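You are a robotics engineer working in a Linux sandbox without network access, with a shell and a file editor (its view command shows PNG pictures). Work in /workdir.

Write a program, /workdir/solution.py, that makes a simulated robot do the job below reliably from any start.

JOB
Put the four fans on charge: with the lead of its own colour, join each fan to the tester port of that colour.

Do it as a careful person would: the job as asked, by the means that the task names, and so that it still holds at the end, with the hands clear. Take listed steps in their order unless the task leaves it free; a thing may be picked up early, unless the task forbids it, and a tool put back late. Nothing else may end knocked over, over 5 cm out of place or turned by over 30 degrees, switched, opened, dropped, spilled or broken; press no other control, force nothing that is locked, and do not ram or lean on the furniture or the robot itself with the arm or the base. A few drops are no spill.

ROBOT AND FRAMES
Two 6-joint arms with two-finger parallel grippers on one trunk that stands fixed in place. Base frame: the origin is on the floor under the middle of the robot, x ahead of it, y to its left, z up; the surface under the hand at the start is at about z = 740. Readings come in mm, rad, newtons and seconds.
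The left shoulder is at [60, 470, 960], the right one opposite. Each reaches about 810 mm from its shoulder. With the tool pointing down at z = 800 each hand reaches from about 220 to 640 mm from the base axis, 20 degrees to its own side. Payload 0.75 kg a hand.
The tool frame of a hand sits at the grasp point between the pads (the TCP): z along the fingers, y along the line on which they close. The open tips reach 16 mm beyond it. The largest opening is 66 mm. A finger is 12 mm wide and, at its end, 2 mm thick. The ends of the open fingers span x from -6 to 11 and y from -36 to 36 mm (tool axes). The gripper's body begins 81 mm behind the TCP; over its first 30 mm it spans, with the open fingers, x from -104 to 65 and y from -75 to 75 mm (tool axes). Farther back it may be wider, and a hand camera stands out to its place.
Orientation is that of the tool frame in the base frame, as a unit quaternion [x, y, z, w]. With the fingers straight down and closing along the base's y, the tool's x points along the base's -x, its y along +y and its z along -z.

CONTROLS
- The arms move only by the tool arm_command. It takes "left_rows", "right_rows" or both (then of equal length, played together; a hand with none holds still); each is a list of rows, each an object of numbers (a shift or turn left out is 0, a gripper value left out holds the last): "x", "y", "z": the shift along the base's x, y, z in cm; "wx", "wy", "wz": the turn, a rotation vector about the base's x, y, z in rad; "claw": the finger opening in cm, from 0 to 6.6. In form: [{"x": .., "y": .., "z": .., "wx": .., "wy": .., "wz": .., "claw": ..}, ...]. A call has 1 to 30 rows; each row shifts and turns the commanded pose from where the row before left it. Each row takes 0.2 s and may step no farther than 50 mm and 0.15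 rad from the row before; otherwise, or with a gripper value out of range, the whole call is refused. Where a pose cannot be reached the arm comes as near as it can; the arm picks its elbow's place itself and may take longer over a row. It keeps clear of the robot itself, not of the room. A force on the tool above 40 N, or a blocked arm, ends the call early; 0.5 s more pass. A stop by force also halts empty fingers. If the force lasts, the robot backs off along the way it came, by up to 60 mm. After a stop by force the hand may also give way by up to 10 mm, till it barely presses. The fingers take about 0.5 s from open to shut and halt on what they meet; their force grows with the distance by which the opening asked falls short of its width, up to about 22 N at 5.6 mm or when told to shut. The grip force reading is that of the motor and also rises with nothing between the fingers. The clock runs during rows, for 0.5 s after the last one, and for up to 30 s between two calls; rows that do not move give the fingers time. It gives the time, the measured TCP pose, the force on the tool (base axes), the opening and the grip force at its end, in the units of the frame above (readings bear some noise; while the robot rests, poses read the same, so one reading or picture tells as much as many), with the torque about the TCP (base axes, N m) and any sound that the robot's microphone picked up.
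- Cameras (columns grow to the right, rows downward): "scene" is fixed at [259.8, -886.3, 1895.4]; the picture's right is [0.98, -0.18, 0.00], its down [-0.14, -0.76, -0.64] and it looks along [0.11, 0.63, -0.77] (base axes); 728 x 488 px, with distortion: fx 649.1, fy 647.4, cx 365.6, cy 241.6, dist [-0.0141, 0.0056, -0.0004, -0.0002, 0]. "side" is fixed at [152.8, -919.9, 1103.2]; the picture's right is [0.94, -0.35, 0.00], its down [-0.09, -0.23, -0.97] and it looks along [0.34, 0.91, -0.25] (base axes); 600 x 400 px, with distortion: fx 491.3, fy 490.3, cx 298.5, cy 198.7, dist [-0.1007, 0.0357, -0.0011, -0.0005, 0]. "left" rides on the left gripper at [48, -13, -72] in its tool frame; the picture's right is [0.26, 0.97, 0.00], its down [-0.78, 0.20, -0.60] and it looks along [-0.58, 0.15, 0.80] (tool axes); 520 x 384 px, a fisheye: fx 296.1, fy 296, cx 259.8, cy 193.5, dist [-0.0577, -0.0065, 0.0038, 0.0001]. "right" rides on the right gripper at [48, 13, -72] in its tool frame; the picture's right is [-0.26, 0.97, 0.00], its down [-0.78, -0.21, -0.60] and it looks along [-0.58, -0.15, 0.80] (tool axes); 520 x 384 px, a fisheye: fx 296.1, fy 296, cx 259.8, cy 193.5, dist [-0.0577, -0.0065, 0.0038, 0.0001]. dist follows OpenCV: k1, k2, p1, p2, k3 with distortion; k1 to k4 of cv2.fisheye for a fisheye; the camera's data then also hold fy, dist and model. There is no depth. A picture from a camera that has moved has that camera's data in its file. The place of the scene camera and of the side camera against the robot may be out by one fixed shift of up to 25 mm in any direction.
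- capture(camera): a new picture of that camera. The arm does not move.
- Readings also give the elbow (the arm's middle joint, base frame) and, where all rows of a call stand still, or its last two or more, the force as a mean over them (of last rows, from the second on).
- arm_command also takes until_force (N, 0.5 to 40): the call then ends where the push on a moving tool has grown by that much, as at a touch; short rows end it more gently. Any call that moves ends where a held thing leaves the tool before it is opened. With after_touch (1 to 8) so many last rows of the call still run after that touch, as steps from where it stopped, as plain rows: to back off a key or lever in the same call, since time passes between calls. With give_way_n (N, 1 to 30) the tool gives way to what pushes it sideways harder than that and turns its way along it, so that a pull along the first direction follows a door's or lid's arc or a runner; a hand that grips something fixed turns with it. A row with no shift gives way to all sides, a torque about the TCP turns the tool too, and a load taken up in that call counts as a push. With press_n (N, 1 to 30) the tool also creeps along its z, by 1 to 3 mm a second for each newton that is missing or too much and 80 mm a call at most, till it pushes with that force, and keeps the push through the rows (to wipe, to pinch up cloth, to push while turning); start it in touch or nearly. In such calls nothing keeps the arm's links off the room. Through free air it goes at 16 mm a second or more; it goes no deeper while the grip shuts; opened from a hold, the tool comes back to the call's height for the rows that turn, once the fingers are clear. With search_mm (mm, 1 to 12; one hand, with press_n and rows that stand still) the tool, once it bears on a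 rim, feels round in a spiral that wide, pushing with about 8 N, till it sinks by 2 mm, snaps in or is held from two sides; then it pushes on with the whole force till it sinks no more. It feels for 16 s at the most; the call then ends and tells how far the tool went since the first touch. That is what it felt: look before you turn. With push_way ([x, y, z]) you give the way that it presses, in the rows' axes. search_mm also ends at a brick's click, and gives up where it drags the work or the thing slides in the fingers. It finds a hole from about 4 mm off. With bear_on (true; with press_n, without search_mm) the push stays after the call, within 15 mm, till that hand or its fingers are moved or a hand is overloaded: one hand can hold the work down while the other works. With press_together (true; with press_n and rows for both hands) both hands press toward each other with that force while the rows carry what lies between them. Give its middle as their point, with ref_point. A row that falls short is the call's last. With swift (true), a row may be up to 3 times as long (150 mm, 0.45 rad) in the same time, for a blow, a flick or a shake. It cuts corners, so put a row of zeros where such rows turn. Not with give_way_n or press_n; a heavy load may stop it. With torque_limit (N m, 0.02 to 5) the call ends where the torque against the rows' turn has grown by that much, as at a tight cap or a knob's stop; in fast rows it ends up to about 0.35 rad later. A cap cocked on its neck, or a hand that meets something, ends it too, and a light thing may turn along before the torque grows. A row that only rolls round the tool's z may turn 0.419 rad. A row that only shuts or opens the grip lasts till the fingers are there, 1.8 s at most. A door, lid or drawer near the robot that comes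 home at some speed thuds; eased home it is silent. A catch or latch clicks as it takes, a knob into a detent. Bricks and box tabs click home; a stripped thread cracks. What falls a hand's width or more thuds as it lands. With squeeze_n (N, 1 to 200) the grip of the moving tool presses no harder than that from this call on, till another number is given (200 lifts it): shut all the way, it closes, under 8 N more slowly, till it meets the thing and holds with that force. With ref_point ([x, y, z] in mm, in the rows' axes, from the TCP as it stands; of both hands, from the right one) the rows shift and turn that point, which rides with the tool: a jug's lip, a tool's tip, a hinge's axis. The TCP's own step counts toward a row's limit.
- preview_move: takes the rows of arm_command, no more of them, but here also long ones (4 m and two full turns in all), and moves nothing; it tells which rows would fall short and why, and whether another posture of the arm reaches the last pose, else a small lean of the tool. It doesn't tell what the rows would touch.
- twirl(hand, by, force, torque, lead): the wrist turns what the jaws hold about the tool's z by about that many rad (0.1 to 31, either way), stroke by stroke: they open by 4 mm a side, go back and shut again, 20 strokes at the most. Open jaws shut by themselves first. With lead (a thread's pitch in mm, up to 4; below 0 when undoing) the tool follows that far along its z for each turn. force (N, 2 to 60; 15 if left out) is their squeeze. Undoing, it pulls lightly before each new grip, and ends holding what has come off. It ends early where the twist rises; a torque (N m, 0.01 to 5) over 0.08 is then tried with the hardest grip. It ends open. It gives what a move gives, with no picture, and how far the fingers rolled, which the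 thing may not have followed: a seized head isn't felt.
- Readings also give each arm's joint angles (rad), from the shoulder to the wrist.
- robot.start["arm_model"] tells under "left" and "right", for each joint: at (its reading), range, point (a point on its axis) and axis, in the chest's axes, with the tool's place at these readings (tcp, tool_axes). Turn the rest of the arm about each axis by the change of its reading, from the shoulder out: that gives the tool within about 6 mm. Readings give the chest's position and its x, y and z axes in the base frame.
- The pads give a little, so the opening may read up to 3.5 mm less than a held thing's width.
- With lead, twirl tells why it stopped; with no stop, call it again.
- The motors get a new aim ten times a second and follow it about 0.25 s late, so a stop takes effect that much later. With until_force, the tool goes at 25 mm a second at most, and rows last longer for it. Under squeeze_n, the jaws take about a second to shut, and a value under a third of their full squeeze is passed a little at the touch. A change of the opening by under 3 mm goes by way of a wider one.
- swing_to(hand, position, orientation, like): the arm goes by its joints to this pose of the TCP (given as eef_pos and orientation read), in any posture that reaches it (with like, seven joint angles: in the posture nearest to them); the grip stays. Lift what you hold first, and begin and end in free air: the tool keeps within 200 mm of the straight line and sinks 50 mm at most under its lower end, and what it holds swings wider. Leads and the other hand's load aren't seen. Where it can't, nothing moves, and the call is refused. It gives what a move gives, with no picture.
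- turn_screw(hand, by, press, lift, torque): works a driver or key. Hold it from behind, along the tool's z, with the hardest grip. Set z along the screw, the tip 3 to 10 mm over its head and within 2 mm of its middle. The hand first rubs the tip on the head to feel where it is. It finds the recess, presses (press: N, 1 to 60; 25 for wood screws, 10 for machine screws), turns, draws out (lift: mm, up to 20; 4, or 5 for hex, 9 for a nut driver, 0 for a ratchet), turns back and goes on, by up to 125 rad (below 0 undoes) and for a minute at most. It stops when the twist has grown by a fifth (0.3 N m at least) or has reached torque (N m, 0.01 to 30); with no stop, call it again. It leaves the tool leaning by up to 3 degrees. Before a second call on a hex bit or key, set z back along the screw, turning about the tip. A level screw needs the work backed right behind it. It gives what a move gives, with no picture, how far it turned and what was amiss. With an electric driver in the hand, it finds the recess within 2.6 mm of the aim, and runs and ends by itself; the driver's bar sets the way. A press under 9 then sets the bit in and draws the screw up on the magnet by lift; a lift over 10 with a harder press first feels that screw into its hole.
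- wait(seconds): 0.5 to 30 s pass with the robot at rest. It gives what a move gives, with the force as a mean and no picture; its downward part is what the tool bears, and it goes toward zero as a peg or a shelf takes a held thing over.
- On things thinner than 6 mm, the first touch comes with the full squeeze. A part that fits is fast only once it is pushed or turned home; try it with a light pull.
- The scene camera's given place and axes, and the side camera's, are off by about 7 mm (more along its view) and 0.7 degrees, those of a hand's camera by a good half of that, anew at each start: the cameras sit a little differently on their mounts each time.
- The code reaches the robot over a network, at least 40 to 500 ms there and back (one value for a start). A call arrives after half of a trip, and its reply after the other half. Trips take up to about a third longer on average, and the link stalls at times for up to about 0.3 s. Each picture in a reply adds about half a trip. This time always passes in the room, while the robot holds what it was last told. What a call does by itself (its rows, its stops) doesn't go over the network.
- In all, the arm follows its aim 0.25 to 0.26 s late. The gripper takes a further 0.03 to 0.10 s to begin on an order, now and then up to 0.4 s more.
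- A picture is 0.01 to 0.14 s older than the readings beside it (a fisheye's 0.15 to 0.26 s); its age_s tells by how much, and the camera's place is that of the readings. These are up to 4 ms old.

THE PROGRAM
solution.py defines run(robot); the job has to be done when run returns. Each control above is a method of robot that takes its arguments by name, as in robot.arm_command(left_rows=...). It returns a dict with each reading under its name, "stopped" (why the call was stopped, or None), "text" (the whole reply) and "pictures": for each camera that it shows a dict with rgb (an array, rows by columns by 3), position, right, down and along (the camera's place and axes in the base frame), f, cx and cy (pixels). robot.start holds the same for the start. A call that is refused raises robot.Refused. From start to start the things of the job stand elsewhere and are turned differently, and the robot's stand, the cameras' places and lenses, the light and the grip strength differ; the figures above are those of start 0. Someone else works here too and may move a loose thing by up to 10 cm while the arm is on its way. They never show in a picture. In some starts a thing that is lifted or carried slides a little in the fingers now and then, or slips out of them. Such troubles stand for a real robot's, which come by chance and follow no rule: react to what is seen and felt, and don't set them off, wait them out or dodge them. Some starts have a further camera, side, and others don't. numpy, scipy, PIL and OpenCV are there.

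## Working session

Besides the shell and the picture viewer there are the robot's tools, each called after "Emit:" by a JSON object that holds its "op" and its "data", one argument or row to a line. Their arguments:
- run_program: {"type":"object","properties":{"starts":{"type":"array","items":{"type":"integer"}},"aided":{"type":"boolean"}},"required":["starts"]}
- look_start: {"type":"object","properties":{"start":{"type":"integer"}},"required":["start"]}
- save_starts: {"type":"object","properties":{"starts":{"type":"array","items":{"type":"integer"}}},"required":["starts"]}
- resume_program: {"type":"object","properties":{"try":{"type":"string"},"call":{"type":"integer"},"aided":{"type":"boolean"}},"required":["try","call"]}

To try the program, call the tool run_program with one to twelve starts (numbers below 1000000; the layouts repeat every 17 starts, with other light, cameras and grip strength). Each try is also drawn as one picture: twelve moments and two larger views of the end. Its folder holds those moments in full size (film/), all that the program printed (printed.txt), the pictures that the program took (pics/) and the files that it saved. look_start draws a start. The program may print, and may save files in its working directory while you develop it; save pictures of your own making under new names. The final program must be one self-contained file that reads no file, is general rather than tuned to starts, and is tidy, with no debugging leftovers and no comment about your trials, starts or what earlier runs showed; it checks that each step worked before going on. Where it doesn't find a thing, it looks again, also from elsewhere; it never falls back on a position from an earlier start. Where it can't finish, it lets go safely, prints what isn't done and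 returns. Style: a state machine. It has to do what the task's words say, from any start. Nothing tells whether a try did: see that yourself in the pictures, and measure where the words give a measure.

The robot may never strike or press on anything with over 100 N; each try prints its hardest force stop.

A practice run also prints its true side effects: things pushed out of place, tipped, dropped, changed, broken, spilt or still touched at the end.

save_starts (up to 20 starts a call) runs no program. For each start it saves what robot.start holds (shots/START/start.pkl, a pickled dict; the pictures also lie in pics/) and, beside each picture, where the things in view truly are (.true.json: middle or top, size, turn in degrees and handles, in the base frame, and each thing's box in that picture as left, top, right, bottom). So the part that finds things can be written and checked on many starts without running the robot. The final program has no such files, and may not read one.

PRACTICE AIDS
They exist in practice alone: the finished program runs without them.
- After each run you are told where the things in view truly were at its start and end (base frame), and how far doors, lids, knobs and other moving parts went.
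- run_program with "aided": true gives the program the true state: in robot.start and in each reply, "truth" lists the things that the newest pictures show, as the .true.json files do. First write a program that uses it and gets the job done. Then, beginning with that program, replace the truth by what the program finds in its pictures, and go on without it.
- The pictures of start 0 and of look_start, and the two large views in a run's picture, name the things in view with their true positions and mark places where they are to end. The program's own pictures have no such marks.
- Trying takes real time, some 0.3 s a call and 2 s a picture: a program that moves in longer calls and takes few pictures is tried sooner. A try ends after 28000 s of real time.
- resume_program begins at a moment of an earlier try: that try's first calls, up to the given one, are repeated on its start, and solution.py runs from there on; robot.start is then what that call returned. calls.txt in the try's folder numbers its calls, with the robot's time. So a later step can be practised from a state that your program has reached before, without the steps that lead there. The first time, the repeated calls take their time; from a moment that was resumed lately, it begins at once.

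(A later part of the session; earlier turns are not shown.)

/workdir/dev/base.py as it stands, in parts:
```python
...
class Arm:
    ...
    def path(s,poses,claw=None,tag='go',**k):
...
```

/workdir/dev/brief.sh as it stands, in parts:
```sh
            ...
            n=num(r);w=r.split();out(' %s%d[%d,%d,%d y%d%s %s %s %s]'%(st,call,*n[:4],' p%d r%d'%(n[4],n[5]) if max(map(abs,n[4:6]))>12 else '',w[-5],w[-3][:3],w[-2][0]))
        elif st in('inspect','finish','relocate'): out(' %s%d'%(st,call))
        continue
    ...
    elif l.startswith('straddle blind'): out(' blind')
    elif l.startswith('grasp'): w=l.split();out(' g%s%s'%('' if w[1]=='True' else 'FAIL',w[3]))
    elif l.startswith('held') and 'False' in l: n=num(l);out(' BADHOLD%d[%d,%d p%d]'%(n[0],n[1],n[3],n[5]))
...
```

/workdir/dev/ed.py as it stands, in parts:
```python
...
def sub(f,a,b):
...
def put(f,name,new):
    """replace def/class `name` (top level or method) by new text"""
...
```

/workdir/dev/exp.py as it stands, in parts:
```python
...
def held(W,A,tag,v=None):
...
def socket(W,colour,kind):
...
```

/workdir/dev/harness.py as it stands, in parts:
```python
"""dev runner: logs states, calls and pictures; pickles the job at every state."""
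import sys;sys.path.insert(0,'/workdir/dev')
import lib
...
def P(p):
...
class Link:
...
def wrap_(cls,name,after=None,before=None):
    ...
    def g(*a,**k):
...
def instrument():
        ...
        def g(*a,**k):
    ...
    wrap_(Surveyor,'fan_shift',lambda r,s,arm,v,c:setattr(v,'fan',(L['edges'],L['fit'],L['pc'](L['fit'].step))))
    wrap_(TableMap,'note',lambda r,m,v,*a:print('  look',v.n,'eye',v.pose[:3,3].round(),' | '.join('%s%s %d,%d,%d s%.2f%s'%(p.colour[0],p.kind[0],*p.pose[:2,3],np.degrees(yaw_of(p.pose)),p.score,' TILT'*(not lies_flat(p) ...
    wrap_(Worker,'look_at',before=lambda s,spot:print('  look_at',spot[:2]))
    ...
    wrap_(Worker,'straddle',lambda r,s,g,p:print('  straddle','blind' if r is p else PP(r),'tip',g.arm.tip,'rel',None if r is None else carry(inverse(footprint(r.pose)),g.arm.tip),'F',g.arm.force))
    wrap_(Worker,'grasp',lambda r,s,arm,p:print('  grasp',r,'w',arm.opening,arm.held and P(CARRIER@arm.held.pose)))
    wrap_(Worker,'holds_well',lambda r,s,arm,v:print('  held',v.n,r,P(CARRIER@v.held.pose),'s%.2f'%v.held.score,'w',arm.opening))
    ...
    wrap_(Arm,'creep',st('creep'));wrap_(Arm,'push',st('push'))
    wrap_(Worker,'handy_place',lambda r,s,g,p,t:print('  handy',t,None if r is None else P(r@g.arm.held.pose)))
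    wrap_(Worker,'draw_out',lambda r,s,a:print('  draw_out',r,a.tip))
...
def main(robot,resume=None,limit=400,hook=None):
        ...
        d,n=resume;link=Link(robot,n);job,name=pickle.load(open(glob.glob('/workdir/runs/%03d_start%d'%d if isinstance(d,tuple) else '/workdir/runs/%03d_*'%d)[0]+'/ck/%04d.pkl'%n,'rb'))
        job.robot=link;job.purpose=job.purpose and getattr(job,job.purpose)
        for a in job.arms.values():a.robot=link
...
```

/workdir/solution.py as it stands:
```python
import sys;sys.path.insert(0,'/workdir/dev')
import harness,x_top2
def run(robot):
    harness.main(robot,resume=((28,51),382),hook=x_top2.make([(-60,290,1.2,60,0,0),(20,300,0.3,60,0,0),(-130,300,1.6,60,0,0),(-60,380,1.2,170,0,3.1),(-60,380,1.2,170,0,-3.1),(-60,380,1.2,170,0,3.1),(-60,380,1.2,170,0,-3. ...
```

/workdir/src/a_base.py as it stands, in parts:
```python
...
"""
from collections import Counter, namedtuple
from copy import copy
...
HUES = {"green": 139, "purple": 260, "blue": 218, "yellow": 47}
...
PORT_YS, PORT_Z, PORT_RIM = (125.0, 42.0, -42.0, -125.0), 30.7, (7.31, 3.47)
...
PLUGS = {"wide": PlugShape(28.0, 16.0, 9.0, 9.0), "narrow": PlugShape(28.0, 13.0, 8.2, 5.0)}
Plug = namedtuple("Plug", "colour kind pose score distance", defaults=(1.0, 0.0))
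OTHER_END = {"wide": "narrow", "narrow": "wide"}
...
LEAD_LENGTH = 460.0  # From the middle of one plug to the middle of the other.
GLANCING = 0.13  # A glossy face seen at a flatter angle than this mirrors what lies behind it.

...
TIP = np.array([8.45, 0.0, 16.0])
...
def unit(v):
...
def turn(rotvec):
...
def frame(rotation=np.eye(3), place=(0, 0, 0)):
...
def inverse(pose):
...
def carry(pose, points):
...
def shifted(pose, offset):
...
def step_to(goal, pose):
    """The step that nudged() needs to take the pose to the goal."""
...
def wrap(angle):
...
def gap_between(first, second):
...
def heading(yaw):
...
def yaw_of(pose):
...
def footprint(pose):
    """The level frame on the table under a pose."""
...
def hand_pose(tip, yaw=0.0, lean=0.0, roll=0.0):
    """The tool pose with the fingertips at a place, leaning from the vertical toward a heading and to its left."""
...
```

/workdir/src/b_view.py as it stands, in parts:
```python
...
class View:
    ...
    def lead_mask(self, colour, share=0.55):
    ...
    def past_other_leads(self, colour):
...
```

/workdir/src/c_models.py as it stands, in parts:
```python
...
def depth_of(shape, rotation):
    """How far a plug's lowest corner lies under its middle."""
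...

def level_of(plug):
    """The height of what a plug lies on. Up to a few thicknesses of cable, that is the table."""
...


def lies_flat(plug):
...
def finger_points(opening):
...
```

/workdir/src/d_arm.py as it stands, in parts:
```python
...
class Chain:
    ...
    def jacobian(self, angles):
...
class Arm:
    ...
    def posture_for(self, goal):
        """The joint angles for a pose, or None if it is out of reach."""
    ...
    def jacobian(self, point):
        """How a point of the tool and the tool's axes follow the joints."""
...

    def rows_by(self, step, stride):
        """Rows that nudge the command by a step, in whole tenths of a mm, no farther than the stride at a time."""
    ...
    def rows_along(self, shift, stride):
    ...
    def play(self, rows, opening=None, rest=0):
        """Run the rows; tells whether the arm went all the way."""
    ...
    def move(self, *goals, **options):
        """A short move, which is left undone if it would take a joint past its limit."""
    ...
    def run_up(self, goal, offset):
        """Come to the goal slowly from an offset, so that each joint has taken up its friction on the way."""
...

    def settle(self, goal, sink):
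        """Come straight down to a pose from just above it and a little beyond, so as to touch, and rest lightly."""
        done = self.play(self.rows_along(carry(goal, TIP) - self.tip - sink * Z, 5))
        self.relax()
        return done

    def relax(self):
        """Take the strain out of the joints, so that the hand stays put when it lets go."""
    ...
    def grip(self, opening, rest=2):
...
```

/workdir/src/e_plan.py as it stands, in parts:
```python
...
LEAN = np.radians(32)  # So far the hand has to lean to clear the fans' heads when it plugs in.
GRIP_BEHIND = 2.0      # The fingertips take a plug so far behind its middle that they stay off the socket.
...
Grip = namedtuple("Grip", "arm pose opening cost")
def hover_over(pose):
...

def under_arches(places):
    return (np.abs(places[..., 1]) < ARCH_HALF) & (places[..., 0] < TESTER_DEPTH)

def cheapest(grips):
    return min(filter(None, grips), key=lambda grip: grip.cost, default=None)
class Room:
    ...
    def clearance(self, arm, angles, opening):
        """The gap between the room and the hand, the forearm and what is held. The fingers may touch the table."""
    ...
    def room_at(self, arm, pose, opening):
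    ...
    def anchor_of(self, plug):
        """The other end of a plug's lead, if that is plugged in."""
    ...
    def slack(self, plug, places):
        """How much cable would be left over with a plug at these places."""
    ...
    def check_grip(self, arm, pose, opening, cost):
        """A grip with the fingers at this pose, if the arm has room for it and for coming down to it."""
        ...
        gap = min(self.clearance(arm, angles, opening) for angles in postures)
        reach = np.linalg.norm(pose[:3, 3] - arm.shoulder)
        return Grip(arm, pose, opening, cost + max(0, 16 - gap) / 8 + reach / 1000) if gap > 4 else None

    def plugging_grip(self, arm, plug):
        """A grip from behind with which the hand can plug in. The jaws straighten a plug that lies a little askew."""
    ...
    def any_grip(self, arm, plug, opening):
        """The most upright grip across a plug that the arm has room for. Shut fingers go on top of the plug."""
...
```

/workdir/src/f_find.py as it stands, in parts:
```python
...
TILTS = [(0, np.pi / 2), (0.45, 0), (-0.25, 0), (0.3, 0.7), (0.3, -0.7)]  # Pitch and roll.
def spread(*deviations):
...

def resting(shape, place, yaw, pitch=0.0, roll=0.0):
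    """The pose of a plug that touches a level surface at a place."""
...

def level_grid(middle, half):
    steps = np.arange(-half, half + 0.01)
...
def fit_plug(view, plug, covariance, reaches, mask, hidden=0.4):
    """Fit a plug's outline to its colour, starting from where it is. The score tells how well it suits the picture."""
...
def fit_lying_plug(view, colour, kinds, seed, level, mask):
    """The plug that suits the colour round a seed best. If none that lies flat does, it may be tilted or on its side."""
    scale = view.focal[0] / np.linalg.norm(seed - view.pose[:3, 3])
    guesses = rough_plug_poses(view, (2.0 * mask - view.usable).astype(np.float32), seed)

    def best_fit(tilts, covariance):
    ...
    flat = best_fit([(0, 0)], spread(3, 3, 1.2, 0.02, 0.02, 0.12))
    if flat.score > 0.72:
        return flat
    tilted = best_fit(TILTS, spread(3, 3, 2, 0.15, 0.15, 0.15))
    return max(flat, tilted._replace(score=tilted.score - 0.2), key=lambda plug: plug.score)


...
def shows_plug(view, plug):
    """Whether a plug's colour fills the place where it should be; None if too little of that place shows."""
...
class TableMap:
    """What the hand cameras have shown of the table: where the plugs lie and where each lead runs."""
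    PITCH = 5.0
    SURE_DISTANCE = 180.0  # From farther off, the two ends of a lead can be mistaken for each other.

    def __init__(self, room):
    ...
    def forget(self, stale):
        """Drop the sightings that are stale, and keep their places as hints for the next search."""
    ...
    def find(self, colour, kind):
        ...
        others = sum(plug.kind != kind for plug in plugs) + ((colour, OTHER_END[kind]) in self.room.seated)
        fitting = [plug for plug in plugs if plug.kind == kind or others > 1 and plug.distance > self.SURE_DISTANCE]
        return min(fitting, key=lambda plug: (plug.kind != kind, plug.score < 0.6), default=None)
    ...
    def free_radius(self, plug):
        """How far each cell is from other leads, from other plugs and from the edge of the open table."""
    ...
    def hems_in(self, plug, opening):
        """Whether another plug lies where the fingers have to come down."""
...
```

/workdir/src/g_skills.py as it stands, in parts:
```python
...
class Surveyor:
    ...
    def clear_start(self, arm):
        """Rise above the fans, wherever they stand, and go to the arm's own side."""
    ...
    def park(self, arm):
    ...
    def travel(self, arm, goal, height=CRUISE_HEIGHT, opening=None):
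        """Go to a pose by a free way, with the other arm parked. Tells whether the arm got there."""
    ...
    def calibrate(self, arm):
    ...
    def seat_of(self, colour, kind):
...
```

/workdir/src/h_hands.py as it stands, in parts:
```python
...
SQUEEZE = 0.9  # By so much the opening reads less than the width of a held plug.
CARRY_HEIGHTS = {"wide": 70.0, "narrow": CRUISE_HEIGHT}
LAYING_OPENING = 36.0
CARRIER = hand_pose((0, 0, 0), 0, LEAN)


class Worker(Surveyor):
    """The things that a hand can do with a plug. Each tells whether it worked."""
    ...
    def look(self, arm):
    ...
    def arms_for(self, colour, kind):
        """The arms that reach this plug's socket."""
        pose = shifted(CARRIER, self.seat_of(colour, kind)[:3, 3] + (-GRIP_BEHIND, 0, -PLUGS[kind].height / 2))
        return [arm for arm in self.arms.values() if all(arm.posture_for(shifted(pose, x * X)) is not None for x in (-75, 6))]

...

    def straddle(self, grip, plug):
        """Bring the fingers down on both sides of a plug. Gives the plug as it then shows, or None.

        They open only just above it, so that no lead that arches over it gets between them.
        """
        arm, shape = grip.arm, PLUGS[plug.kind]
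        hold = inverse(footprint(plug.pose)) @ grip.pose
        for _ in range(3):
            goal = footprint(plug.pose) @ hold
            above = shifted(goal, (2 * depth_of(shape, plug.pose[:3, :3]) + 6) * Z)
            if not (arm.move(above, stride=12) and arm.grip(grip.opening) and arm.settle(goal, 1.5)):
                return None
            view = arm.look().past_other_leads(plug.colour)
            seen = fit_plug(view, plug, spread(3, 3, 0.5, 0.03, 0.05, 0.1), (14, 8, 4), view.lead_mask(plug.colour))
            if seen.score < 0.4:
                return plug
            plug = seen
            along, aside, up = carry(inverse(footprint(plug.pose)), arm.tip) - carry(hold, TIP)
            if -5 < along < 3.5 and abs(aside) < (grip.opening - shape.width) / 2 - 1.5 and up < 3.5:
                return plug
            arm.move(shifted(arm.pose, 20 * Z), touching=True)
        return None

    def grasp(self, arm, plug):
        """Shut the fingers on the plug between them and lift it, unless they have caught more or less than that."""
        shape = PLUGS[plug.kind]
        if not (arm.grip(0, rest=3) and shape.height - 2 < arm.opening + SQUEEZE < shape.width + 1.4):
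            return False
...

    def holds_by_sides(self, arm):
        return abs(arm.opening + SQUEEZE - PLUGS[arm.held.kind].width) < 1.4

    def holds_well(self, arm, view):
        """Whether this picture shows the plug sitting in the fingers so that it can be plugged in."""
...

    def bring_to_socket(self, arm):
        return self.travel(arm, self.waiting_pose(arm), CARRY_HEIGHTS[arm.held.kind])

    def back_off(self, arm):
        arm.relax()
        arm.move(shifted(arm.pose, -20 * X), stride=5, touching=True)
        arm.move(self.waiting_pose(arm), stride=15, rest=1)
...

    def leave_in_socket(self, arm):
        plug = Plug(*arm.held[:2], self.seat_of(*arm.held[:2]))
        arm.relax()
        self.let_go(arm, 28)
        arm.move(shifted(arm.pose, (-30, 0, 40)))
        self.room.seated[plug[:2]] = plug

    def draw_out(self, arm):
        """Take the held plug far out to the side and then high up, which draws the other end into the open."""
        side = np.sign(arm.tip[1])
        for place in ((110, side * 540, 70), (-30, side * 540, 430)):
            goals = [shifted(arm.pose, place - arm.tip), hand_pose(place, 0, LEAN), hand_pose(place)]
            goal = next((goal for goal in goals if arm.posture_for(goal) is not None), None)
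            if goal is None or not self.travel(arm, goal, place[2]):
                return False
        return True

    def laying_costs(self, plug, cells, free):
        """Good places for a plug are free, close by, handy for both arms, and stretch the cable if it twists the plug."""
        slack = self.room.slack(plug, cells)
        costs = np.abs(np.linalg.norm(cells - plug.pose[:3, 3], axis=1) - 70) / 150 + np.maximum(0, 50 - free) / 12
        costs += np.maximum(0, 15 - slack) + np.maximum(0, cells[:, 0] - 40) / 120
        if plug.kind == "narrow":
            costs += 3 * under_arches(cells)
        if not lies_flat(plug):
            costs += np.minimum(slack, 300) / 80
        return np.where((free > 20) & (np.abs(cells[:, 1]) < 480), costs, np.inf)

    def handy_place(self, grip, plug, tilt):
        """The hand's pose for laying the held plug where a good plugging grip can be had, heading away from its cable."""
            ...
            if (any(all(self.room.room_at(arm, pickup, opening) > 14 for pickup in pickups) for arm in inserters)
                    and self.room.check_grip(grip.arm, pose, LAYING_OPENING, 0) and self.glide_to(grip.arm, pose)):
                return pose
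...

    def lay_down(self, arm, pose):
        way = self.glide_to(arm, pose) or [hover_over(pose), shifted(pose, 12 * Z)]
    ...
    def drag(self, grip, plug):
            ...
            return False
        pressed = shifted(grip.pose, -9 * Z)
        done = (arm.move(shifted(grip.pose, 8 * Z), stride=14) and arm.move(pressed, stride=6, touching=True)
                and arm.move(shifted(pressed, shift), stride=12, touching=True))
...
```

```bash
cd /workdir; cat > /tmp/e1.py <<'E'
import sys;sys.path.insert(0,'/workdir/dev')
from ed import *
# ---- models
sub('a_base.py','''GLANCING =''','''CLOSE_UP = 150.0  # From nearer than this, a picture shows which end of its lead a plug is and how it is tilted.
GLANCING =''')
put('c_models.py','lies_flat','''
def tilt_of(plug):
    """How far a plug's nose points down and how far it is rolled off its broad face, if that showed clearly."""
    if plug.distance > CLOSE_UP or plug.score < 0.7:
        return 0.0, 0.0
    x, y, z = plug.pose[2, :3]
    return -np.arcsin(x), wrap(2 * np.arctan2(y, z)) / 2
''')
# ---- finding
sub('f_find.py','''    scale = view.focal[0] / np.linalg.norm(seed - view.pose[:3, 3])
''','''    distance = np.linalg.norm(seed - view.pose[:3, 3])
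    scale = view.focal[0] / distance
''')
sub('f_find.py','''    if flat.score > 0.72:
        return flat
    tilted = best_fit(TILTS, spread(3, 3, 2, 0.15, 0.15, 0.15))
    return max(flat, tilted._replace(score=tilted.score - 0.2), key=lambda plug: plug.score)
''','''    enough, handicap = (0.9, 0.08) if distance < CLOSE_UP else (0.72, 0.2)
    if flat.score > enough:
        return flat
    tilted = best_fit(TILTS, spread(3, 3, 2, 0.15, 0.15, 0.15))
    return max(flat, tilted._replace(score=tilted.score - handicap), key=lambda plug: plug.score)
''')
sub('f_find.py','''    SURE_DISTANCE = 180.0  # From farther off, the two ends of a lead can be mistaken for each other.
''','')
sub('f_find.py','plug.distance > self.SURE_DISTANCE','plug.distance > CLOSE_UP')
# ---- arm
put('d_arm.py','settle','''
    def settle(self, goal, sink):
        """Come straight down to a pose from just above it, and a little beyond so as to touch."""
        return self.play(self.rows_along(carry(goal, TIP) - self.tip - sink * Z, 5))
''')
# ---- planning
sub('e_plan.py','''def cheapest(grips):''','''def before_ports(place):
    return abs(place[1]) < PORT_YS[0] + 55 and -130 < place[0] < 0


def roll_of(hand):
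    """How far the line on which the fingers close is from level."""
    return abs(np.arcsin(hand[2, 1]))


def cheapest(grips):''')
sub('e_plan.py','''        reach = np.linalg.norm(pose[:3, 3] - arm.shoulder)
        return Grip(arm, pose, opening, cost + max(0, 16 - gap) / 8 + reach / 1000) if gap > 4 else None
''','''        reach = np.linalg.norm(pose[:3, 3] - arm.shoulder) + 0.3 * gap_between(pose, arm.pose)
        return Grip(arm, pose, opening, cost + max(0, 16 - gap) / 8 + reach / 1000) if gap > 4 else None
''')
put('e_plan.py','plugging_grip','''
    def plugging_grip(self, arm, plug, roll):
        """A grip from behind with which the hand can plug in. The jaws straighten a plug that lies a little askew."""
        shape, pitch = PLUGS[plug.kind], tilt_of(plug)[0]
        place = plug.pose[:3, 3] * (1, 1, 0) + level_of(plug) * Z
        lying = resting(shape, place, yaw_of(plug.pose), pitch if pitch > 0.15 else 0, roll)
        tip, opening = (-GRIP_BEHIND, 0, -shape.height / 2), shape.width + 17 - 10 * abs(roll)
        return cheapest(self.check_grip(arm, lying @ hand_pose(tip, skew, LEAN + more), opening, 5 * abs(more) + 2 * abs(skew))
                        for skew, more in product((0, 0.15, -0.15, 0.3, -0.3), (0, 0.08)))
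''')
# move resting() next to depth_of
s=open('/workdir/src/f_find.py').read();i=s.index('def resting(');j=s.index('def level_grid(');r=s[i:j];open('/workdir/src/f_find.py','w').write(s[:i]+s[j:])
sub('c_models.py','def level_of(plug):',r+'def level_of(plug):')
# ---- hands
sub('h_hands.py','''CARRY_HEIGHTS = {"wide": 70.0, "narrow": CRUISE_HEIGHT}
LAYING_OPENING = 36.0
''','''LOW_HEIGHT = 70.0
SOCKET_OPENING, LAYING_OPENING = 28.0, 36.0
TOPPLING_ROLL = 0.65
''')
sub('h_hands.py','''class Worker(Surveyor):''','''def hand_at(seat, kind):
    """The hand's pose with a plug that has this pose."""
    return seat @ shifted(CARRIER, (-GRIP_BEHIND, 0, -PLUGS[kind].height / 2))


def feel_of(opening, kind):
    """The least and the most by which a plug is rolled in fingers that stop at this opening; None if it is no plug."""
    shape, width = PLUGS[kind], opening + SQUEEZE
    if not shape.height - 2 < width < np.hypot(shape.width, shape.height) + 0.1:
        return None
    if abs(width - shape.width) < 1.2:
        return BY_ITS_SIDES
    return ACROSS_CORNERS if width > shape.width else EDGEWISE


class Worker(Surveyor):''')
sub('h_hands.py','''CARRIER = hand_pose((0, 0, 0), 0, LEAN)
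''','''CARRIER = hand_pose((0, 0, 0), 0, LEAN)
BY_ITS_SIDES, ACROSS_CORNERS, EDGEWISE = (0.0, 0.3), (0.25, 0.9), (0.7, np.pi / 2)
''')
sub('h_hands.py','''        pose = shifted(CARRIER, self.seat_of(colour, kind)[:3, 3] + (-GRIP_BEHIND, 0, -PLUGS[kind].height / 2))
''','''        pose = hand_at(self.seat_of(colour, kind), kind)
''')
put('h_hands.py','plugging_grip','''
    def plugging_grip(self, plug, roll=0.0):
        return cheapest(self.room.plugging_grip(arm, plug, roll) for arm in self.arms_for(*plug[:2]))

    def look_closely(self, grip, plug):
        """Hover over a plug with shut fingers and look at it, with open ones if they hide it. Gives it as it shows."""
        self.map.forget(lambda other: gap_between(other.pose, plug.pose) < 9)
        view = self.look(grip.arm)
        seen = self.sighting(*plug[:2])
        if not (seen and seen.distance < CLOSE_UP and seen.score > 0.6) and grip.arm.grip(50):
            view = self.look(grip.arm)
            seen = self.sighting(*plug[:2])
            grip.arm.grip(0)
        return seen or (plug if shows_plug(view, plug) else None)

    def sighting(self, colour, kind):
        plug = self.map.find(colour, kind)
        return plug and plug._replace(kind=kind)
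''')
put('h_hands.py','straddle','''
    def straddle(self, grip, plug):
        """Bring the fingers down on both sides of a plug. Gives the plug as it then shows, or None.

        They open only just above it, so that no lead that arches over it gets between them.
        """
        arm, shape = grip.arm, PLUGS[plug.kind]
        hold, spare = inverse(footprint(plug.pose)) @ grip.pose, (grip.opening - shape.width) / 2
        for _ in range(3):
            goal = footprint(plug.pose) @ hold
            upward = unit(Z - goal[2, 1] * goal[:3, 1])
            above = shifted(goal, (2 * depth_of(shape, plug.pose[:3, :3]) + 6) * upward)
            if not (arm.move(above, stride=12) and arm.grip(grip.opening) and arm.settle(goal, 1.5)):
                return None
            view = arm.look().past_other_leads(plug.colour)
            seen = fit_plug(view, plug, spread(3, 3, 0.5, 0.03, 0.05, 0.1), (14, 8, 4), view.lead_mask(plug.colour))
            if seen.score < 0.4:
                return plug
            plug = seen
            along, aside, up = carry(inverse(footprint(plug.pose)), arm.tip) - carry(hold, TIP)
            if -5 < along < 3.5 and abs(aside) < spare - 1.5 and up < 3.5 + spare * abs(goal[2, 1]):
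                return plug
            arm.move(shifted(arm.pose, 20 * upward), touching=True)
        return None
''')
put('h_hands.py','grasp','''
    def pinch(self, arm, plug):
        """Shut the fingers on the plug between them. Gives what they feel."""
        shut = arm.grip(0, rest=3)
        arm.relax()
        return feel_of(arm.opening, plug.kind) if shut else None

    def lift(self, grip, plug):
        """Take up the plug that the fingers have pinched. The jaws have centred it and turned it square to them."""
        arm, shape = grip.arm, PLUGS[plug.kind]
        across = arm.pose[:3, 1] * np.sign(arm.pose[:3, 1] @ footprint(plug.pose)[:3, 1])
        ahead = turn(yaw_of(plug.pose) * Z) @ turn(max(0, tilt_of(plug)[0]) * Y) @ X
        normal = unit(np.cross(ahead, across))
        place = plug.pose[:3, 3] - arm.tip
        place += (shape.height / 2 + 0.2 - place @ normal) * normal - (place @ across) * across
        pose = frame(np.array([np.cross(across, normal), across, normal]).T, arm.tip + place)
        arm.held = plug._replace(pose=inverse(arm.pose) @ pose)
        self.map.forget(lambda other: gap_between(other.pose, plug.pose) < 9)
        arm.move(hover_over(arm.pose), stride=15)
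''')
put('h_hands.py','let_go','''
    def let_go(self, arm, opening, way_off=hover_over):
        """Open the fingers and draw them off. The lead's other end may have been dragged along meanwhile."""
        if arm.held:
            colour, arm.held = arm.held.colour, None
            self.map.forget(lambda plug: plug.colour == colour)
        arm.relax()
        arm.grip(opening)
        arm.move(way_off(arm.pose), stride=15)
''')
put('h_hands.py','holds_by_sides','''
    def holds_by_sides(self, arm):
        return feel_of(arm.opening, arm.held.kind) == BY_ITS_SIDES
''')
put('h_hands.py','bring_to_socket','''
    def bring_to_socket(self, arm):
        """A wide plug goes low, so that the other end stays on the table, unless leads arch over the way."""
        arches = any(kind == "narrow" for _, kind in [arm.held[:2], *self.room.seated])
        return self.travel(arm, self.waiting_pose(arm), CRUISE_HEIGHT if arches else LOW_HEIGHT)
''')
put('h_hands.py','leave_in_socket','''
    def leave_in_socket(self, arm):
        plug = Plug(*arm.held[:2], self.seat_of(*arm.held[:2]))
        self.let_go(arm, SOCKET_OPENING, drawn_back)
        arm.move(shifted(arm.pose, (-30, 0, 25)))
        self.room.seated[plug[:2]] = plug

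    def take_from_socket(self, arm, plug):
        """Pull a plug straight out of its socket."""
        pose = hand_at(plug.pose, plug.kind)
        if not (self.travel(arm, drawn_back(pose), opening=0) and arm.grip(SOCKET_OPENING) and self.track(arm, arm.look())):
            return False
        if not (arm.run_up(pose, -20 * pose[:3, 2]) and self.pinch(arm, plug) == BY_ITS_SIDES):
            self.let_go(arm, SOCKET_OPENING, drawn_back)
            return False
        del self.room.seated[plug[:2]]
        arm.held = plug._replace(pose=inverse(pose) @ plug.pose)
        arm.move(shifted(arm.pose, -50 * X), stride=5, touching=True)
        arm.heard.clear()
        return self.still_holds(arm)
''')
sub('e_plan.py','''def under_arches(''','''def drawn_back(pose):
    return shifted(pose, -32 * pose[:3, 2])


def under_arches(''')
put('h_hands.py','laying_costs','''
    def laying_costs(self, plug, cells, free):
        """Good places for a plug are new, free, close by, within its cable's reach and handy for both arms."""
        away = np.linalg.norm(cells - plug.pose[:3, 3], axis=1)
        costs = np.abs(away - 70) / 150 + np.maximum(0, 50 - free) / 12
        costs += np.maximum(0, 15 - self.room.slack(plug, cells)) + np.maximum(0, cells[:, 0] - 40) / 120
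        if plug.kind == "narrow":
            costs += 3 * under_arches(cells * (1, 0.9, 1))
        return np.where((free > 20) & (away > 35) & (np.abs(cells[:, 1]) < 480), costs, np.inf)
''')
put('h_hands.py','handy_place','''
    def handy_place(self, arm, plug):
        """The hand's pose for laying the held plug where a good plugging grip can be had, heading away from its cable."""
        cells = self.map.cells[::5, ::5].reshape(-1, 3) * (1, 1, 0)
        costs = self.laying_costs(plug, cells, self.map.free_radius(plug)[::5, ::5].ravel())
        source = carry(footprint((self.room.anchor_of(plug) or plug).pose), -130 * X)
        away = np.arctan2(cells[:, 1] - source[1], cells[:, 0] - source[0])
        hand = shifted(inverse(arm.held.pose), PLUGS[plug.kind].height / 2 * Z)
        hand = shifted(hand, max(0, -carry(hand, finger_points(arm.opening))[:, 2].min()) * Z)
        inserters, opening = self.arms_for(*plug[:2]), PLUGS[plug.kind].width + 17

        def cost(cell, yaw):
            return costs[cell] + 0.35 * abs(wrap(yaw - yaw_of(plug.pose))) + 0.7 * abs(wrap(yaw - away[cell]))

        choices = product(np.flatnonzero(costs < 12), np.arange(16) * np.pi / 8)
        for cell, yaw in sorted(choices, key=lambda choice: cost(*choice)):
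            pose = frame(turn(yaw * Z), cells[cell]) @ hand
            pickups = [hand_pose(cells[cell] + ahead * heading(yaw), yaw + skew, LEAN)
                       for ahead, skew in ((0, 0), (15, 0.3), (15, -0.3))]
            if (any(all(self.room.room_at(other, pickup, opening) > 14 for pickup in pickups) for other in inserters)
                    and self.room.check_grip(arm, pose, LAYING_OPENING, 0) and self.glide_to(arm, pose)):
                return pose
        return None
''')
put('h_hands.py','glide_to','''
    def free_part(self, arm, way):
        """The poses of a way up to the first that the arm has no room for or cannot go on to."""
        free, before = [], None
        for pose in way:
            angles = arm.posture_for(pose)
            if (angles is None or self.room.clearance(arm, angles, arm.opening) < 8
                    or free and np.abs(angles - before).max() > 0.7):
                break
            free, before = free + [pose], angles
        return free

    def glide_to(self, arm, pose):
        """A way down that draws the held plug forward, so that its cable comes to lie flat; None if blocked."""
        back = 45 * Z - 70 * heading(yaw_of(pose @ arm.held.pose))
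        way = [shifted(pose, share * back + 12 * Z) for share in (1, 0.5, 0)]
        return way if len(self.free_part(arm, way)) == len(way) else None
''')
put('h_hands.py','lay_down','''
    def wring(self, arm, pose):
        """Roll the held plug far over and half back, to undo the twist that keeps it on edge. Gives where to let go."""
        plug, ways = pose @ arm.held.pose, []
        for sign in (1, -1):
            way = [shifted(plug @ frame(turn(sign * roll * X)) @ inverse(arm.held.pose), (20 + 115 * (roll - TOPPLING_ROLL)) * Z)
                   for roll in np.arange(TOPPLING_ROLL, 2.2, 0.25)]
            ways.append([pose for pose in self.free_part(arm, way) if not under_arches(pose[:3, 3] - 150 * pose[:3, 2])])
        way = max(ways, key=len)
        if way and self.travel(arm, way[0], LOW_HEIGHT) and arm.move(*way, *way[-2::-1], stride=20):
            return shifted(way[0], -12 * Z)
        return None

    def lay_down(self, arm, pose):
        way = self.glide_to(arm, pose) or [hover_over(pose), shifted(pose, 12 * Z)]
        if not (self.travel(arm, way[0], LOW_HEIGHT) and arm.move(*way[1:], stride=15)):
            return False
        if self.still_holds(arm) and not self.holds_by_sides(arm):
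            tilted = self.wring(arm, pose)
            pose = pose if tilted is None else tilted
        if self.still_holds(arm):
            arm.settle(pose, -1)
            self.map.hints[arm.held[:2]] = arm.tip
            self.let_go(arm, LAYING_OPENING)
        return True
''')
sub('h_hands.py','''        pressed = shifted(grip.pose, -9 * Z)
''','''        pressed = shifted(grip.pose, -np.clip(2 + 6 * arm.give(), 4, 9) * Z)
''')
sub('d_arm.py','''    def rows_by(self''','''    def give(self):
        """By how many mm the fingertips yield to each newton from below."""
        return (self.jacobian(TIP)[2] ** 2 / self.STIFFNESS).sum() / 1000

    def rows_by(self''')
E
python3 /tmp/e1.py; cat > src/i_job.py <<'E'
# ---------------------------------------------------------------- the state machine

MOST_SETBACKS = 12
SETBACKS_TO_RESTART, MOST_RESTARTS = 8, 2
NOSE_OFFSETS = [(0, 0, 0), (0, 0, 0), (0, 0, 1.3), (0, 0, -1.3)]
HAND_ROLLS = (0.0, 0.3, -0.3, 0.5, -0.5, 0.7, -0.7)


def likeliest_roll(plug, feels):
    """The roll of the hand that is likeliest to take a plug by its sides, given what earlier rolls felt; or None."""
    rolls = np.radians(np.arange(-88, 90, 4))

    def apart(roll):
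        return np.abs(wrap(2 * (rolls - roll))) / 2

    belief = 0.03 + np.exp(-0.5 * (apart(tilt_of(plug)[1]) / 0.15) ** 2) + 0.5 * np.exp(-0.5 * (rolls / 0.1) ** 2)
    for roll, (least, most) in feels:
        belief *= (least <= apart(roll)) & (apart(roll) <= most)
    chances = {roll: belief @ (apart(roll) < BY_ITS_SIDES[1]) for roll in HAND_ROLLS}
    best = max(chances, key=chances.get)
    return best if chances[best] > 0.1 * belief.sum() and len(feels) < 3 else None


class Job(Worker):
    """Each state is a method that does one step, checks it and gives the next state."""

    def __init__(self, robot):
        super().__init__(robot)
        self.order = [(colour, kind) for kind in PLUGS for colour in HUES]
        self.setbacks, self.misses, self.restarts = Counter(), Counter(), Counter()
        self.feels = defaultdict(list)
        self.key = self.plug = self.grip = self.purpose = self.roll = None
        self.inspected = False

    def setback(self, weight, state=None):
        """Count a setback against the plug in hand, and go on with a state or choose afresh."""
        self.setbacks[self.key] += weight
        return state or self.choose

    def prepare(self):
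        for arm in self.arms.values():
            self.clear_start(arm)
        for arm in self.arms.values():
            if not any(self.calibrate(arm) for _ in range(2)):
                print("The %s hand's camera did not find the tester." % arm.side)
                return self.finish
            self.park(arm)
        if set(self.fan_colours) != set(HUES):
            print("The colours of the fans did not show.")
            return self.finish
        return self.survey

    def survey(self):
        """Find the leads. The wide plugs go first, inner leads before outer; then the narrow ones, topmost first."""
        self.map = TableMap(self.room)
        self.search(self.order, 12)
        ys = {plug.colour: plug.pose[1, 3] for plug in self.map.plugs}
        colours = sorted(HUES, key=lambda colour: (ys.get(colour, 0) < 0, abs(ys.get(colour, np.inf))))
        self.order = [(colour, "wide") for colour in colours] + [(colour, "narrow") for colour in colours[::-1]]
        return self.choose

    def plugs_left(self):
        return [key for key in self.order if key not in self.room.seated and self.setbacks[key] < MOST_SETBACKS]

    def lying_in_front(self):
        """The narrow plugs that lie where leads will arch over them."""
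        plugs = filter(None, (self.sighting(*key) for key in self.plugs_left() if key[1] == "narrow"))
        return [plug[:2] for plug in plugs if under_arches(plug.pose[:3, 3])]

    def choose(self):
        left = self.plugs_left()
        if any("pop" in arm.heard for arm in self.arms.values()) or not (left or self.inspected):
            return self.inspect
        if not left:
            return self.finish
        self.inspected = False
        if (self.key in left and self.setbacks[self.key] >= SETBACKS_TO_RESTART and self.restarts[self.key] < MOST_RESTARTS
                and (self.key[0], OTHER_END[self.key[1]]) in self.room.seated):
            return self.restart
        if all(kind == "narrow" for _, kind in left):
            self.search(left, 5)
        in_front = self.lying_in_front()
        self.key = min(left, key=lambda key: (key[1] == "narrow", self.setbacks[key] >= SETBACKS_TO_RESTART, key not in in_front))
        return self.find

    def find(self):
        """Look for the plug, and for the other end of its lead, by which it can be drawn out if it is hidden."""
        colour, kind = self.key
        ends = [(colour, end) for end in (kind, OTHER_END[kind]) if (colour, end) not in self.room.seated]
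        self.search(ends[:1], 14)
        self.search(ends[1:], 3)
        self.plug = next(filter(None, (self.sighting(*end) for end in ends)), None)
        return self.approach if self.plug else self.setback(3)

    def plan(self):
        """Choose a purpose and a grip: plug it in, else lay it elsewhere, else drag it into the open."""
        plug, key = self.plug, self.plug[:2]
        opening = PLUGS[plug.kind].width + 12 + 6 * abs(tilt_of(plug)[1])
        if self.misses[key] < 2 and not self.map.hems_in(plug, opening):
            in_front = self.lying_in_front()
            must_wait = key != self.key or key in in_front and len(in_front) > 1 and self.setbacks[key] < 2
            self.roll = likeliest_roll(plug, self.feels[key])
            self.purpose, self.grip = self.deliver, None
            if not must_wait and self.roll is not None:
                self.grip = self.plugging_grip(plug, self.roll)
            if not self.grip or self.map.hems_in(plug, self.grip.opening):
                self.purpose, self.grip = self.relocate, self.any_grip(plug, opening)
            if self.grip:
                return
        self.purpose, self.grip = self.free, self.any_grip(plug, 0)

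    def approach(self):
        """Hover over the plug, look at it closely and plan anew. Someone may have moved it meanwhile."""
        expected = self.plug
        if self.setbacks[self.key] >= MOST_SETBACKS:
            return self.choose
        self.plan()
        hover = self.grip
        if hover is None:
            self.misses[expected[:2]] = 0
            self.plug = self.sighting(expected.colour, OTHER_END[expected.kind])
            if self.plug and expected[:2] == self.key:
                return self.approach
            self.map.forget(lambda plug: plug.colour == expected.colour)
            return self.setback(4)
        if not self.travel(hover.arm, hover_over(hover.pose), opening=0):
            return self.setback(1)
        self.plug = self.look_closely(hover, expected)
        if not self.plug:
            return self.setback(0.5)
        self.plan()
        if not (self.grip and self.grip.arm is hover.arm and gap_between(self.grip.pose, hover.pose) < 25):
            self.misses[expected[:2]] += 0.4
            return self.setback(0.5, self.approach)
        swing = np.linalg.norm(step_to(self.grip.pose, hover.pose)[3:])
        if swing > 0.3 and not self.travel(hover.arm, hover_over(self.grip.pose), 0):
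            return self.setback(1)
        return self.free if self.purpose == self.free else self.pick

    def free(self):
        del self.misses[self.plug[:2]], self.feels[self.plug[:2]]
        return self.setback(0.5 if self.drag(self.grip, self.plug) else 2)

    def pick(self):
        """Take the plug. To be plugged in, it has to be held by its sides; if it is not, another roll is tried."""
        arm, key = self.grip.arm, self.plug[:2]
        plug = self.straddle(self.grip, self.plug)
        feel = plug and self.pinch(arm, plug)
        if not feel:
            self.let_go(arm, self.grip.opening)
            self.map.forget(lambda other: other.colour == self.plug.colour)
            self.misses[key] += 1
            return self.setback(1)
        self.plug = plug
        if self.purpose == self.deliver and feel != BY_ITS_SIDES:
            self.let_go(arm, self.grip.opening)
            self.feels[key].append((self.roll, feel))
            return self.setback(0.2, self.approach)
        del self.misses[key], self.feels[key]
        self.lift(self.grip, plug)
        if self.still_holds(arm) and not (self.room.anchor_of(plug) or self.lies_open(plug.colour, OTHER_END[plug.kind])):
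            self.draw_out(arm)
        return self.purpose if self.still_holds(arm) else self.setback(0.5)

    def lies_open(self, colour, kind):
        """Whether a plug can be taken where it lies, also when the ports are filled."""
        plug = self.sighting(colour, kind)
        return plug and not before_ports(plug.pose[:3, 3]) and (self.plugging_grip(plug) or self.any_grip(plug, 26))

    def relocate(self):
        """Lay the plug where it can be taken afresh, or else where it was."""
        arm = self.grip.arm
        for pose in (self.handy_place(arm, self.plug), self.grip.pose, self.grip.pose):
            if pose is not None and self.still_holds(arm):
                self.lay_down(arm, pose)
        if self.still_holds(arm):
            self.let_go(arm, LAYING_OPENING)
        return self.setback(0.5)

    def deliver(self):
        arm = self.grip.arm
        arrived = self.bring_to_socket(arm)
        if not self.still_holds(arm):
            return self.setback(0.5)
        return self.insert if arrived else self.setback(1, self.relocate)

    def insert(self):
        arm = self.grip.arm
        for offset in NOSE_OFFSETS:
            view = arm.look()
            self.track(arm, view)
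            if not self.holds_well(arm, view):
                break
            mouth = self.line_up(arm, offset)
            if mouth is not None and self.push_home(arm, mouth):
                self.leave_in_socket(arm)
                return self.choose
            if self.still_holds(arm):
                self.back_off(arm)
            if not self.still_holds(arm):
                return self.setback(0.5)
        return self.setback(1, self.relocate)

    def restart(self):
        """A plug that cannot be had is drawn into the open by the other end of its lead, which then goes back in."""
        self.restarts[self.key] += 1
        plug = self.room.seated[self.key[0], OTHER_END[self.key[1]]]
        arm = min(self.arms_for(*plug[:2]), key=lambda arm: np.linalg.norm(arm.shoulder - plug.pose[:3, 3]))
        if not self.take_from_socket(arm, plug):
            return self.choose
        del self.setbacks[self.key], self.misses[self.key], self.feels[self.key]
        self.key = plug[:2]
        self.plug = plug._replace(pose=shifted(footprint(plug.pose), (-80, arm.sign * 200, 0)))
        self.grip = Grip(arm, hand_at(shifted(self.plug.pose, 5 * Z), plug.kind), LAYING_OPENING, 0)
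        self.draw_out(arm)
        return self.deliver if self.still_holds(arm) else self.setback(0.5)

    def inspect(self):
        """See that each plug is still in its socket. One that has come out is left to do again."""
        for arm in self.arms.values():
            arm.heard.clear()
        for key in self.empty_sockets():
            self.map.hints[key] = self.room.seated.pop(key).pose[:3, 3] * (0, 1, 0) - 50 * X
            self.setbacks[key] += 1
        self.inspected = True
        return self.choose

    def finish(self):
        for arm in self.arms.values():
            if self.room:
                self.park(arm)
        for colour, kind in self.order:
            if not self.room or (colour, kind) not in self.room.seated:
                print("Not done: the %s plug of the %s lead is not in its socket." % (kind, colour))
        return None


def run(robot):
    state = Job(robot).prepare
    while state:
        state = state()
E
python3 - <<'E'
import sys;sys.path.insert(0,'/workdir/dev')
from ed import *
sub('a_base.py','from collections import Counter, namedtuple','from collections import Counter, defaultdict, namedtuple')
put('e_plan.py','roll_of','')
sub('i_job.py',"        del self.misses[self.plug[:2]], self.feels[self.plug[:2]]\n","        self.start_afresh(self.plug[:2])\n")
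sub('i_job.py',"        del self.misses[key], self.feels[key]\n","        self.start_afresh(key)\n")
sub('i_job.py',"        del self.setbacks[self.key], self.misses[self.key], self.feels[self.key]\n","        self.start_afresh(self.key)\n        self.setbacks[self.key] = 0\n")
sub('i_job.py',"    def prepare(self):",'''    def start_afresh(self, key):
        """A plug has been moved, so the grips that failed on it may be tried again."""
        self.misses[key], self.feels[key] = 0, []

    def prepare(self):''')
sub('i_job.py',"self.lift(self.grip, plug)","self.lift(arm, plug)")
sub('h_hands.py','''    def lift(self, grip, plug):''','''    def lift(self, arm, plug):''')
sub('h_hands.py','''        arm, shape = grip.arm, PLUGS[plug.kind]
        across = arm.pose''','''        shape = PLUGS[plug.kind]
        across = arm.pose''')
H='/workdir/dev/harness.py'
sub(H,"' TILT'*(not lies_flat(p))","' p%d r%d'%tuple(np.degrees(tilt_of(p)))*int(np.abs(tilt_of(p)).max()>.2)")
sub(H,"""    wrap_(Worker,'grasp',lambda r,s,arm,p:print('  grasp',r,'w',arm.opening,arm.held and P(CARRIER@arm.held.pose)))""",
"""    wrap_(Worker,'pinch',lambda r,s,arm,p:print('  grasp',r is not None,'w',arm.opening,'hand roll %d'%np.degrees(np.arcsin(arm.pose[2,1]))))
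    wrap_(Worker,'lift',lambda r,s,arm,p:print('  lifted w',arm.opening,P(CARRIER@arm.held.pose)))
    wrap_(Worker,'wring',lambda r,s,arm,p:print('  wring',r is not None))
    wrap_(Worker,'take_from_socket',lambda r,s,arm,p:print('  unplug',r,arm.tip))""")
sub(H,"lambda r,s,g,p,t:print('  handy',t,None if r is None else P(r@g.arm.held.pose))","lambda r,s,a,p:print('  handy',0.0,None if r is None else P(r@a.held.pose))")
sub(H,"        job.robot=link;job.purpose=job.purpose and","        job.__dict__.setdefault('feels',defaultdict(list));job.__dict__.setdefault('restarts',Counter())\n        job.robot=link;job.purpose=job.purpose and")
B='/workdir/dev/brief.sh'
sub(B,"""out(' g%s%s'%('' if w[1]=='True' else 'FAIL',w[3]))""","""out(' g%s%s%s'%('' if w[1]=='True' else 'FAIL',w[3],'@'+w[-1] if len(w)==7 and abs(int(w[-1]))>5 else ''))
    elif l.startswith(('wring','unplug')): out(' '+l.split()[0]+('' if 'True' in l else 'FAIL'))""")
sub(B,"('inspect','finish','relocate')","('inspect','finish','relocate','restart')")
E
grep -n "lies_flat\|CARRY_HEIGHTS\|SURE_DIST\|\.grasp" src/*.py dev/harness.py; cd dev; python3 -c "
from lib import *
for r in (0,20,30,45,60,75,90):
    p=Plug('green','narrow',resting(PLUGS['narrow'],np.zeros(3),0,0,np.radians(r)),1,120)
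    for true in (r,0,40,90):
        f=[];
        while True:
            h=likeliest_roll(p,f)
            if h is None:break
            d=abs(wrap(2*(np.radians(true)-h)))/2
            if d<.32:f.append((h,'ok'));break
            f.append((h,ACROSS_CORNERS if d<.8 else EDGEWISE))
        print(r,true,[(h,'ok' if x=='ok' else 'D' if x==ACROSS_CORNERS else 'T') for h,x in f],end=' | ')
    print()
"
```

```text
0 0 [(0.0, 'ok')] | 0 0 [(0.0, 'ok')] | 0 40 [(0.0, 'D'), (0.5, 'ok')] | 0 90 [(0.0, 'T'), (-0.7, 'T'), (0.7, 'T')] | 
20 20 [(0.3, 'ok')] | 20 0 [(0.3, 'ok')] | 20 40 [(0.3, 'D'), (0.0, 'D'), (0.7, 'ok')] | 20 90 [(0.3, 'T'), (-0.7, 'T')] | 
30 30 [(0.5, 'ok')] | 30 0 [(0.5, 'D'), (0.0, 'ok')] | 30 40 [(0.5, 'ok')] | 30 90 [(0.5, 'T'), (-0.5, 'T')] | 
45 45 [(0.7, 'ok')] | 45 0 [(0.7, 'D'), (0.0, 'ok')] | 45 40 [(0.7, 'ok')] | 45 90 [(0.7, 'T'), (0.0, 'T'), (-0.7, 'T')] | 
60 60 [(0.7, 'D'), (0.0, 'T'), (0.7, 'D')] | 60 0 [(0.7, 'D'), (0.0, 'ok')] | 60 40 [(0.7, 'ok')] | 60 90 [(0.7, 'T'), (0.0, 'T'), (-0.7, 'T')] | 
75 75 [(0.0, 'T')] | 75 0 [(0.0, 'ok')] | 75 40 [(0.0, 'D'), (0.5, 'ok')] | 75 90 [(0.0, 'T')] | 
90 90 [(0.0, 'T')] | 90 0 [(0.0, 'ok')] | 90 40 [(0.0, 'D'), (-0.5, 'T'), (0.5, 'ok')] | 90 90 [(0.0, 'T')] | 
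```

```bash
cd /workdir; cat > dev/res.sh <<'E'
#!/bin/bash
# res.sh run start call [limit]
printf "import sys;sys.path.insert(0,'/workdir/dev')\nimport harness\ndef run(robot): harness.main(robot,resume=(($1,$2),$3),limit=${4:-400})\n" > /workdir/solution.py
E
bash dev/res.sh 28 51 382
```

```text
(no output)
```

Emit:
{"op": "resume_program", "data": {
  "try": "028_start51",
  "call": 382
}}

```text
start 51: the program ran to its end; ended at 2634 s after 1053 calls; force stops 4, the hardest at 40 N; side effects: none; picture: runs/037_start51/film.png
truly, at the start (base frame, mm): purple lead middle [317.0, 387.0, 742.0]; purple wide plug middle [434.0, 418.0, 744.0], turned -86.0 degrees; purple narrow plug middle [436.0, 370.0, 744.0], turned -86.0 degrees; green lead middle [428.0, 239.0, 742.0]; green wide plug middle [514.0, 325.0, 744.0], turned -56.0 degrees; green narrow plug middle [540.0, 285.0, 744.0], turned -56.0 degrees; yellow lead middle [291.0, -244.0, 742.0]; yellow wide plug middle [370.0, -151.0, 744.0], turned -52.0 degrees; yellow narrow plug middle [399.0, -190.0, 744.0], turned -52.0 degrees; blue lead middle [512.0, -359.0, 742.0]; blue wide plug middle [629.0, -393.0, 744.0], turned -118.0 degrees; blue narrow plug middle [606.0, -435.0, 744.0], turned -118.0 degrees; hand fan middle [555.0, -159.0, 898.0], turned -90.0 degrees; hand fan middle [555.0, 159.0, 898.0], turned -90.0 degrees; hand fan middle [555.0, -53.0, 898.0], turned -90.0 degrees; hand fan middle [555.0, 53.0, 898.0], turned -90.0 degrees
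truly, at the end (base frame, mm): purple lead middle [427.0, 149.0, 784.0]; purple wide plug middle [447.0, 43.0, 771.0], turned -92.0 degrees; purple narrow plug middle [510.0, 159.0, 870.0], turned -91.0 degrees; green lead middle [324.0, 196.0, 748.0]; green wide plug middle [447.0, 125.0, 771.0], turned -90.0 degrees; green narrow plug middle [334.0, 375.0, 747.0], turned -180.0 degrees; yellow lead middle [395.0, -70.0, 785.0]; yellow wide plug middle [447.0, -125.0, 771.0], turned -91.0 degrees; yellow narrow plug middle [511.0, -53.0, 871.0], turned -91.0 degrees; blue lead middle [386.0, -136.0, 789.0]; blue wide plug middle [448.0, -42.0, 771.0], turned -90.0 degrees; blue narrow plug middle [511.0, -159.0, 872.0], turned -91.0 degrees; hand fan middle [555.0, -159.0, 898.0], turned -90.0 degrees; hand fan middle [555.0, 159.0, 898.0], turned -90.0 degrees
seated 7 t=2634 sb=12.2
```

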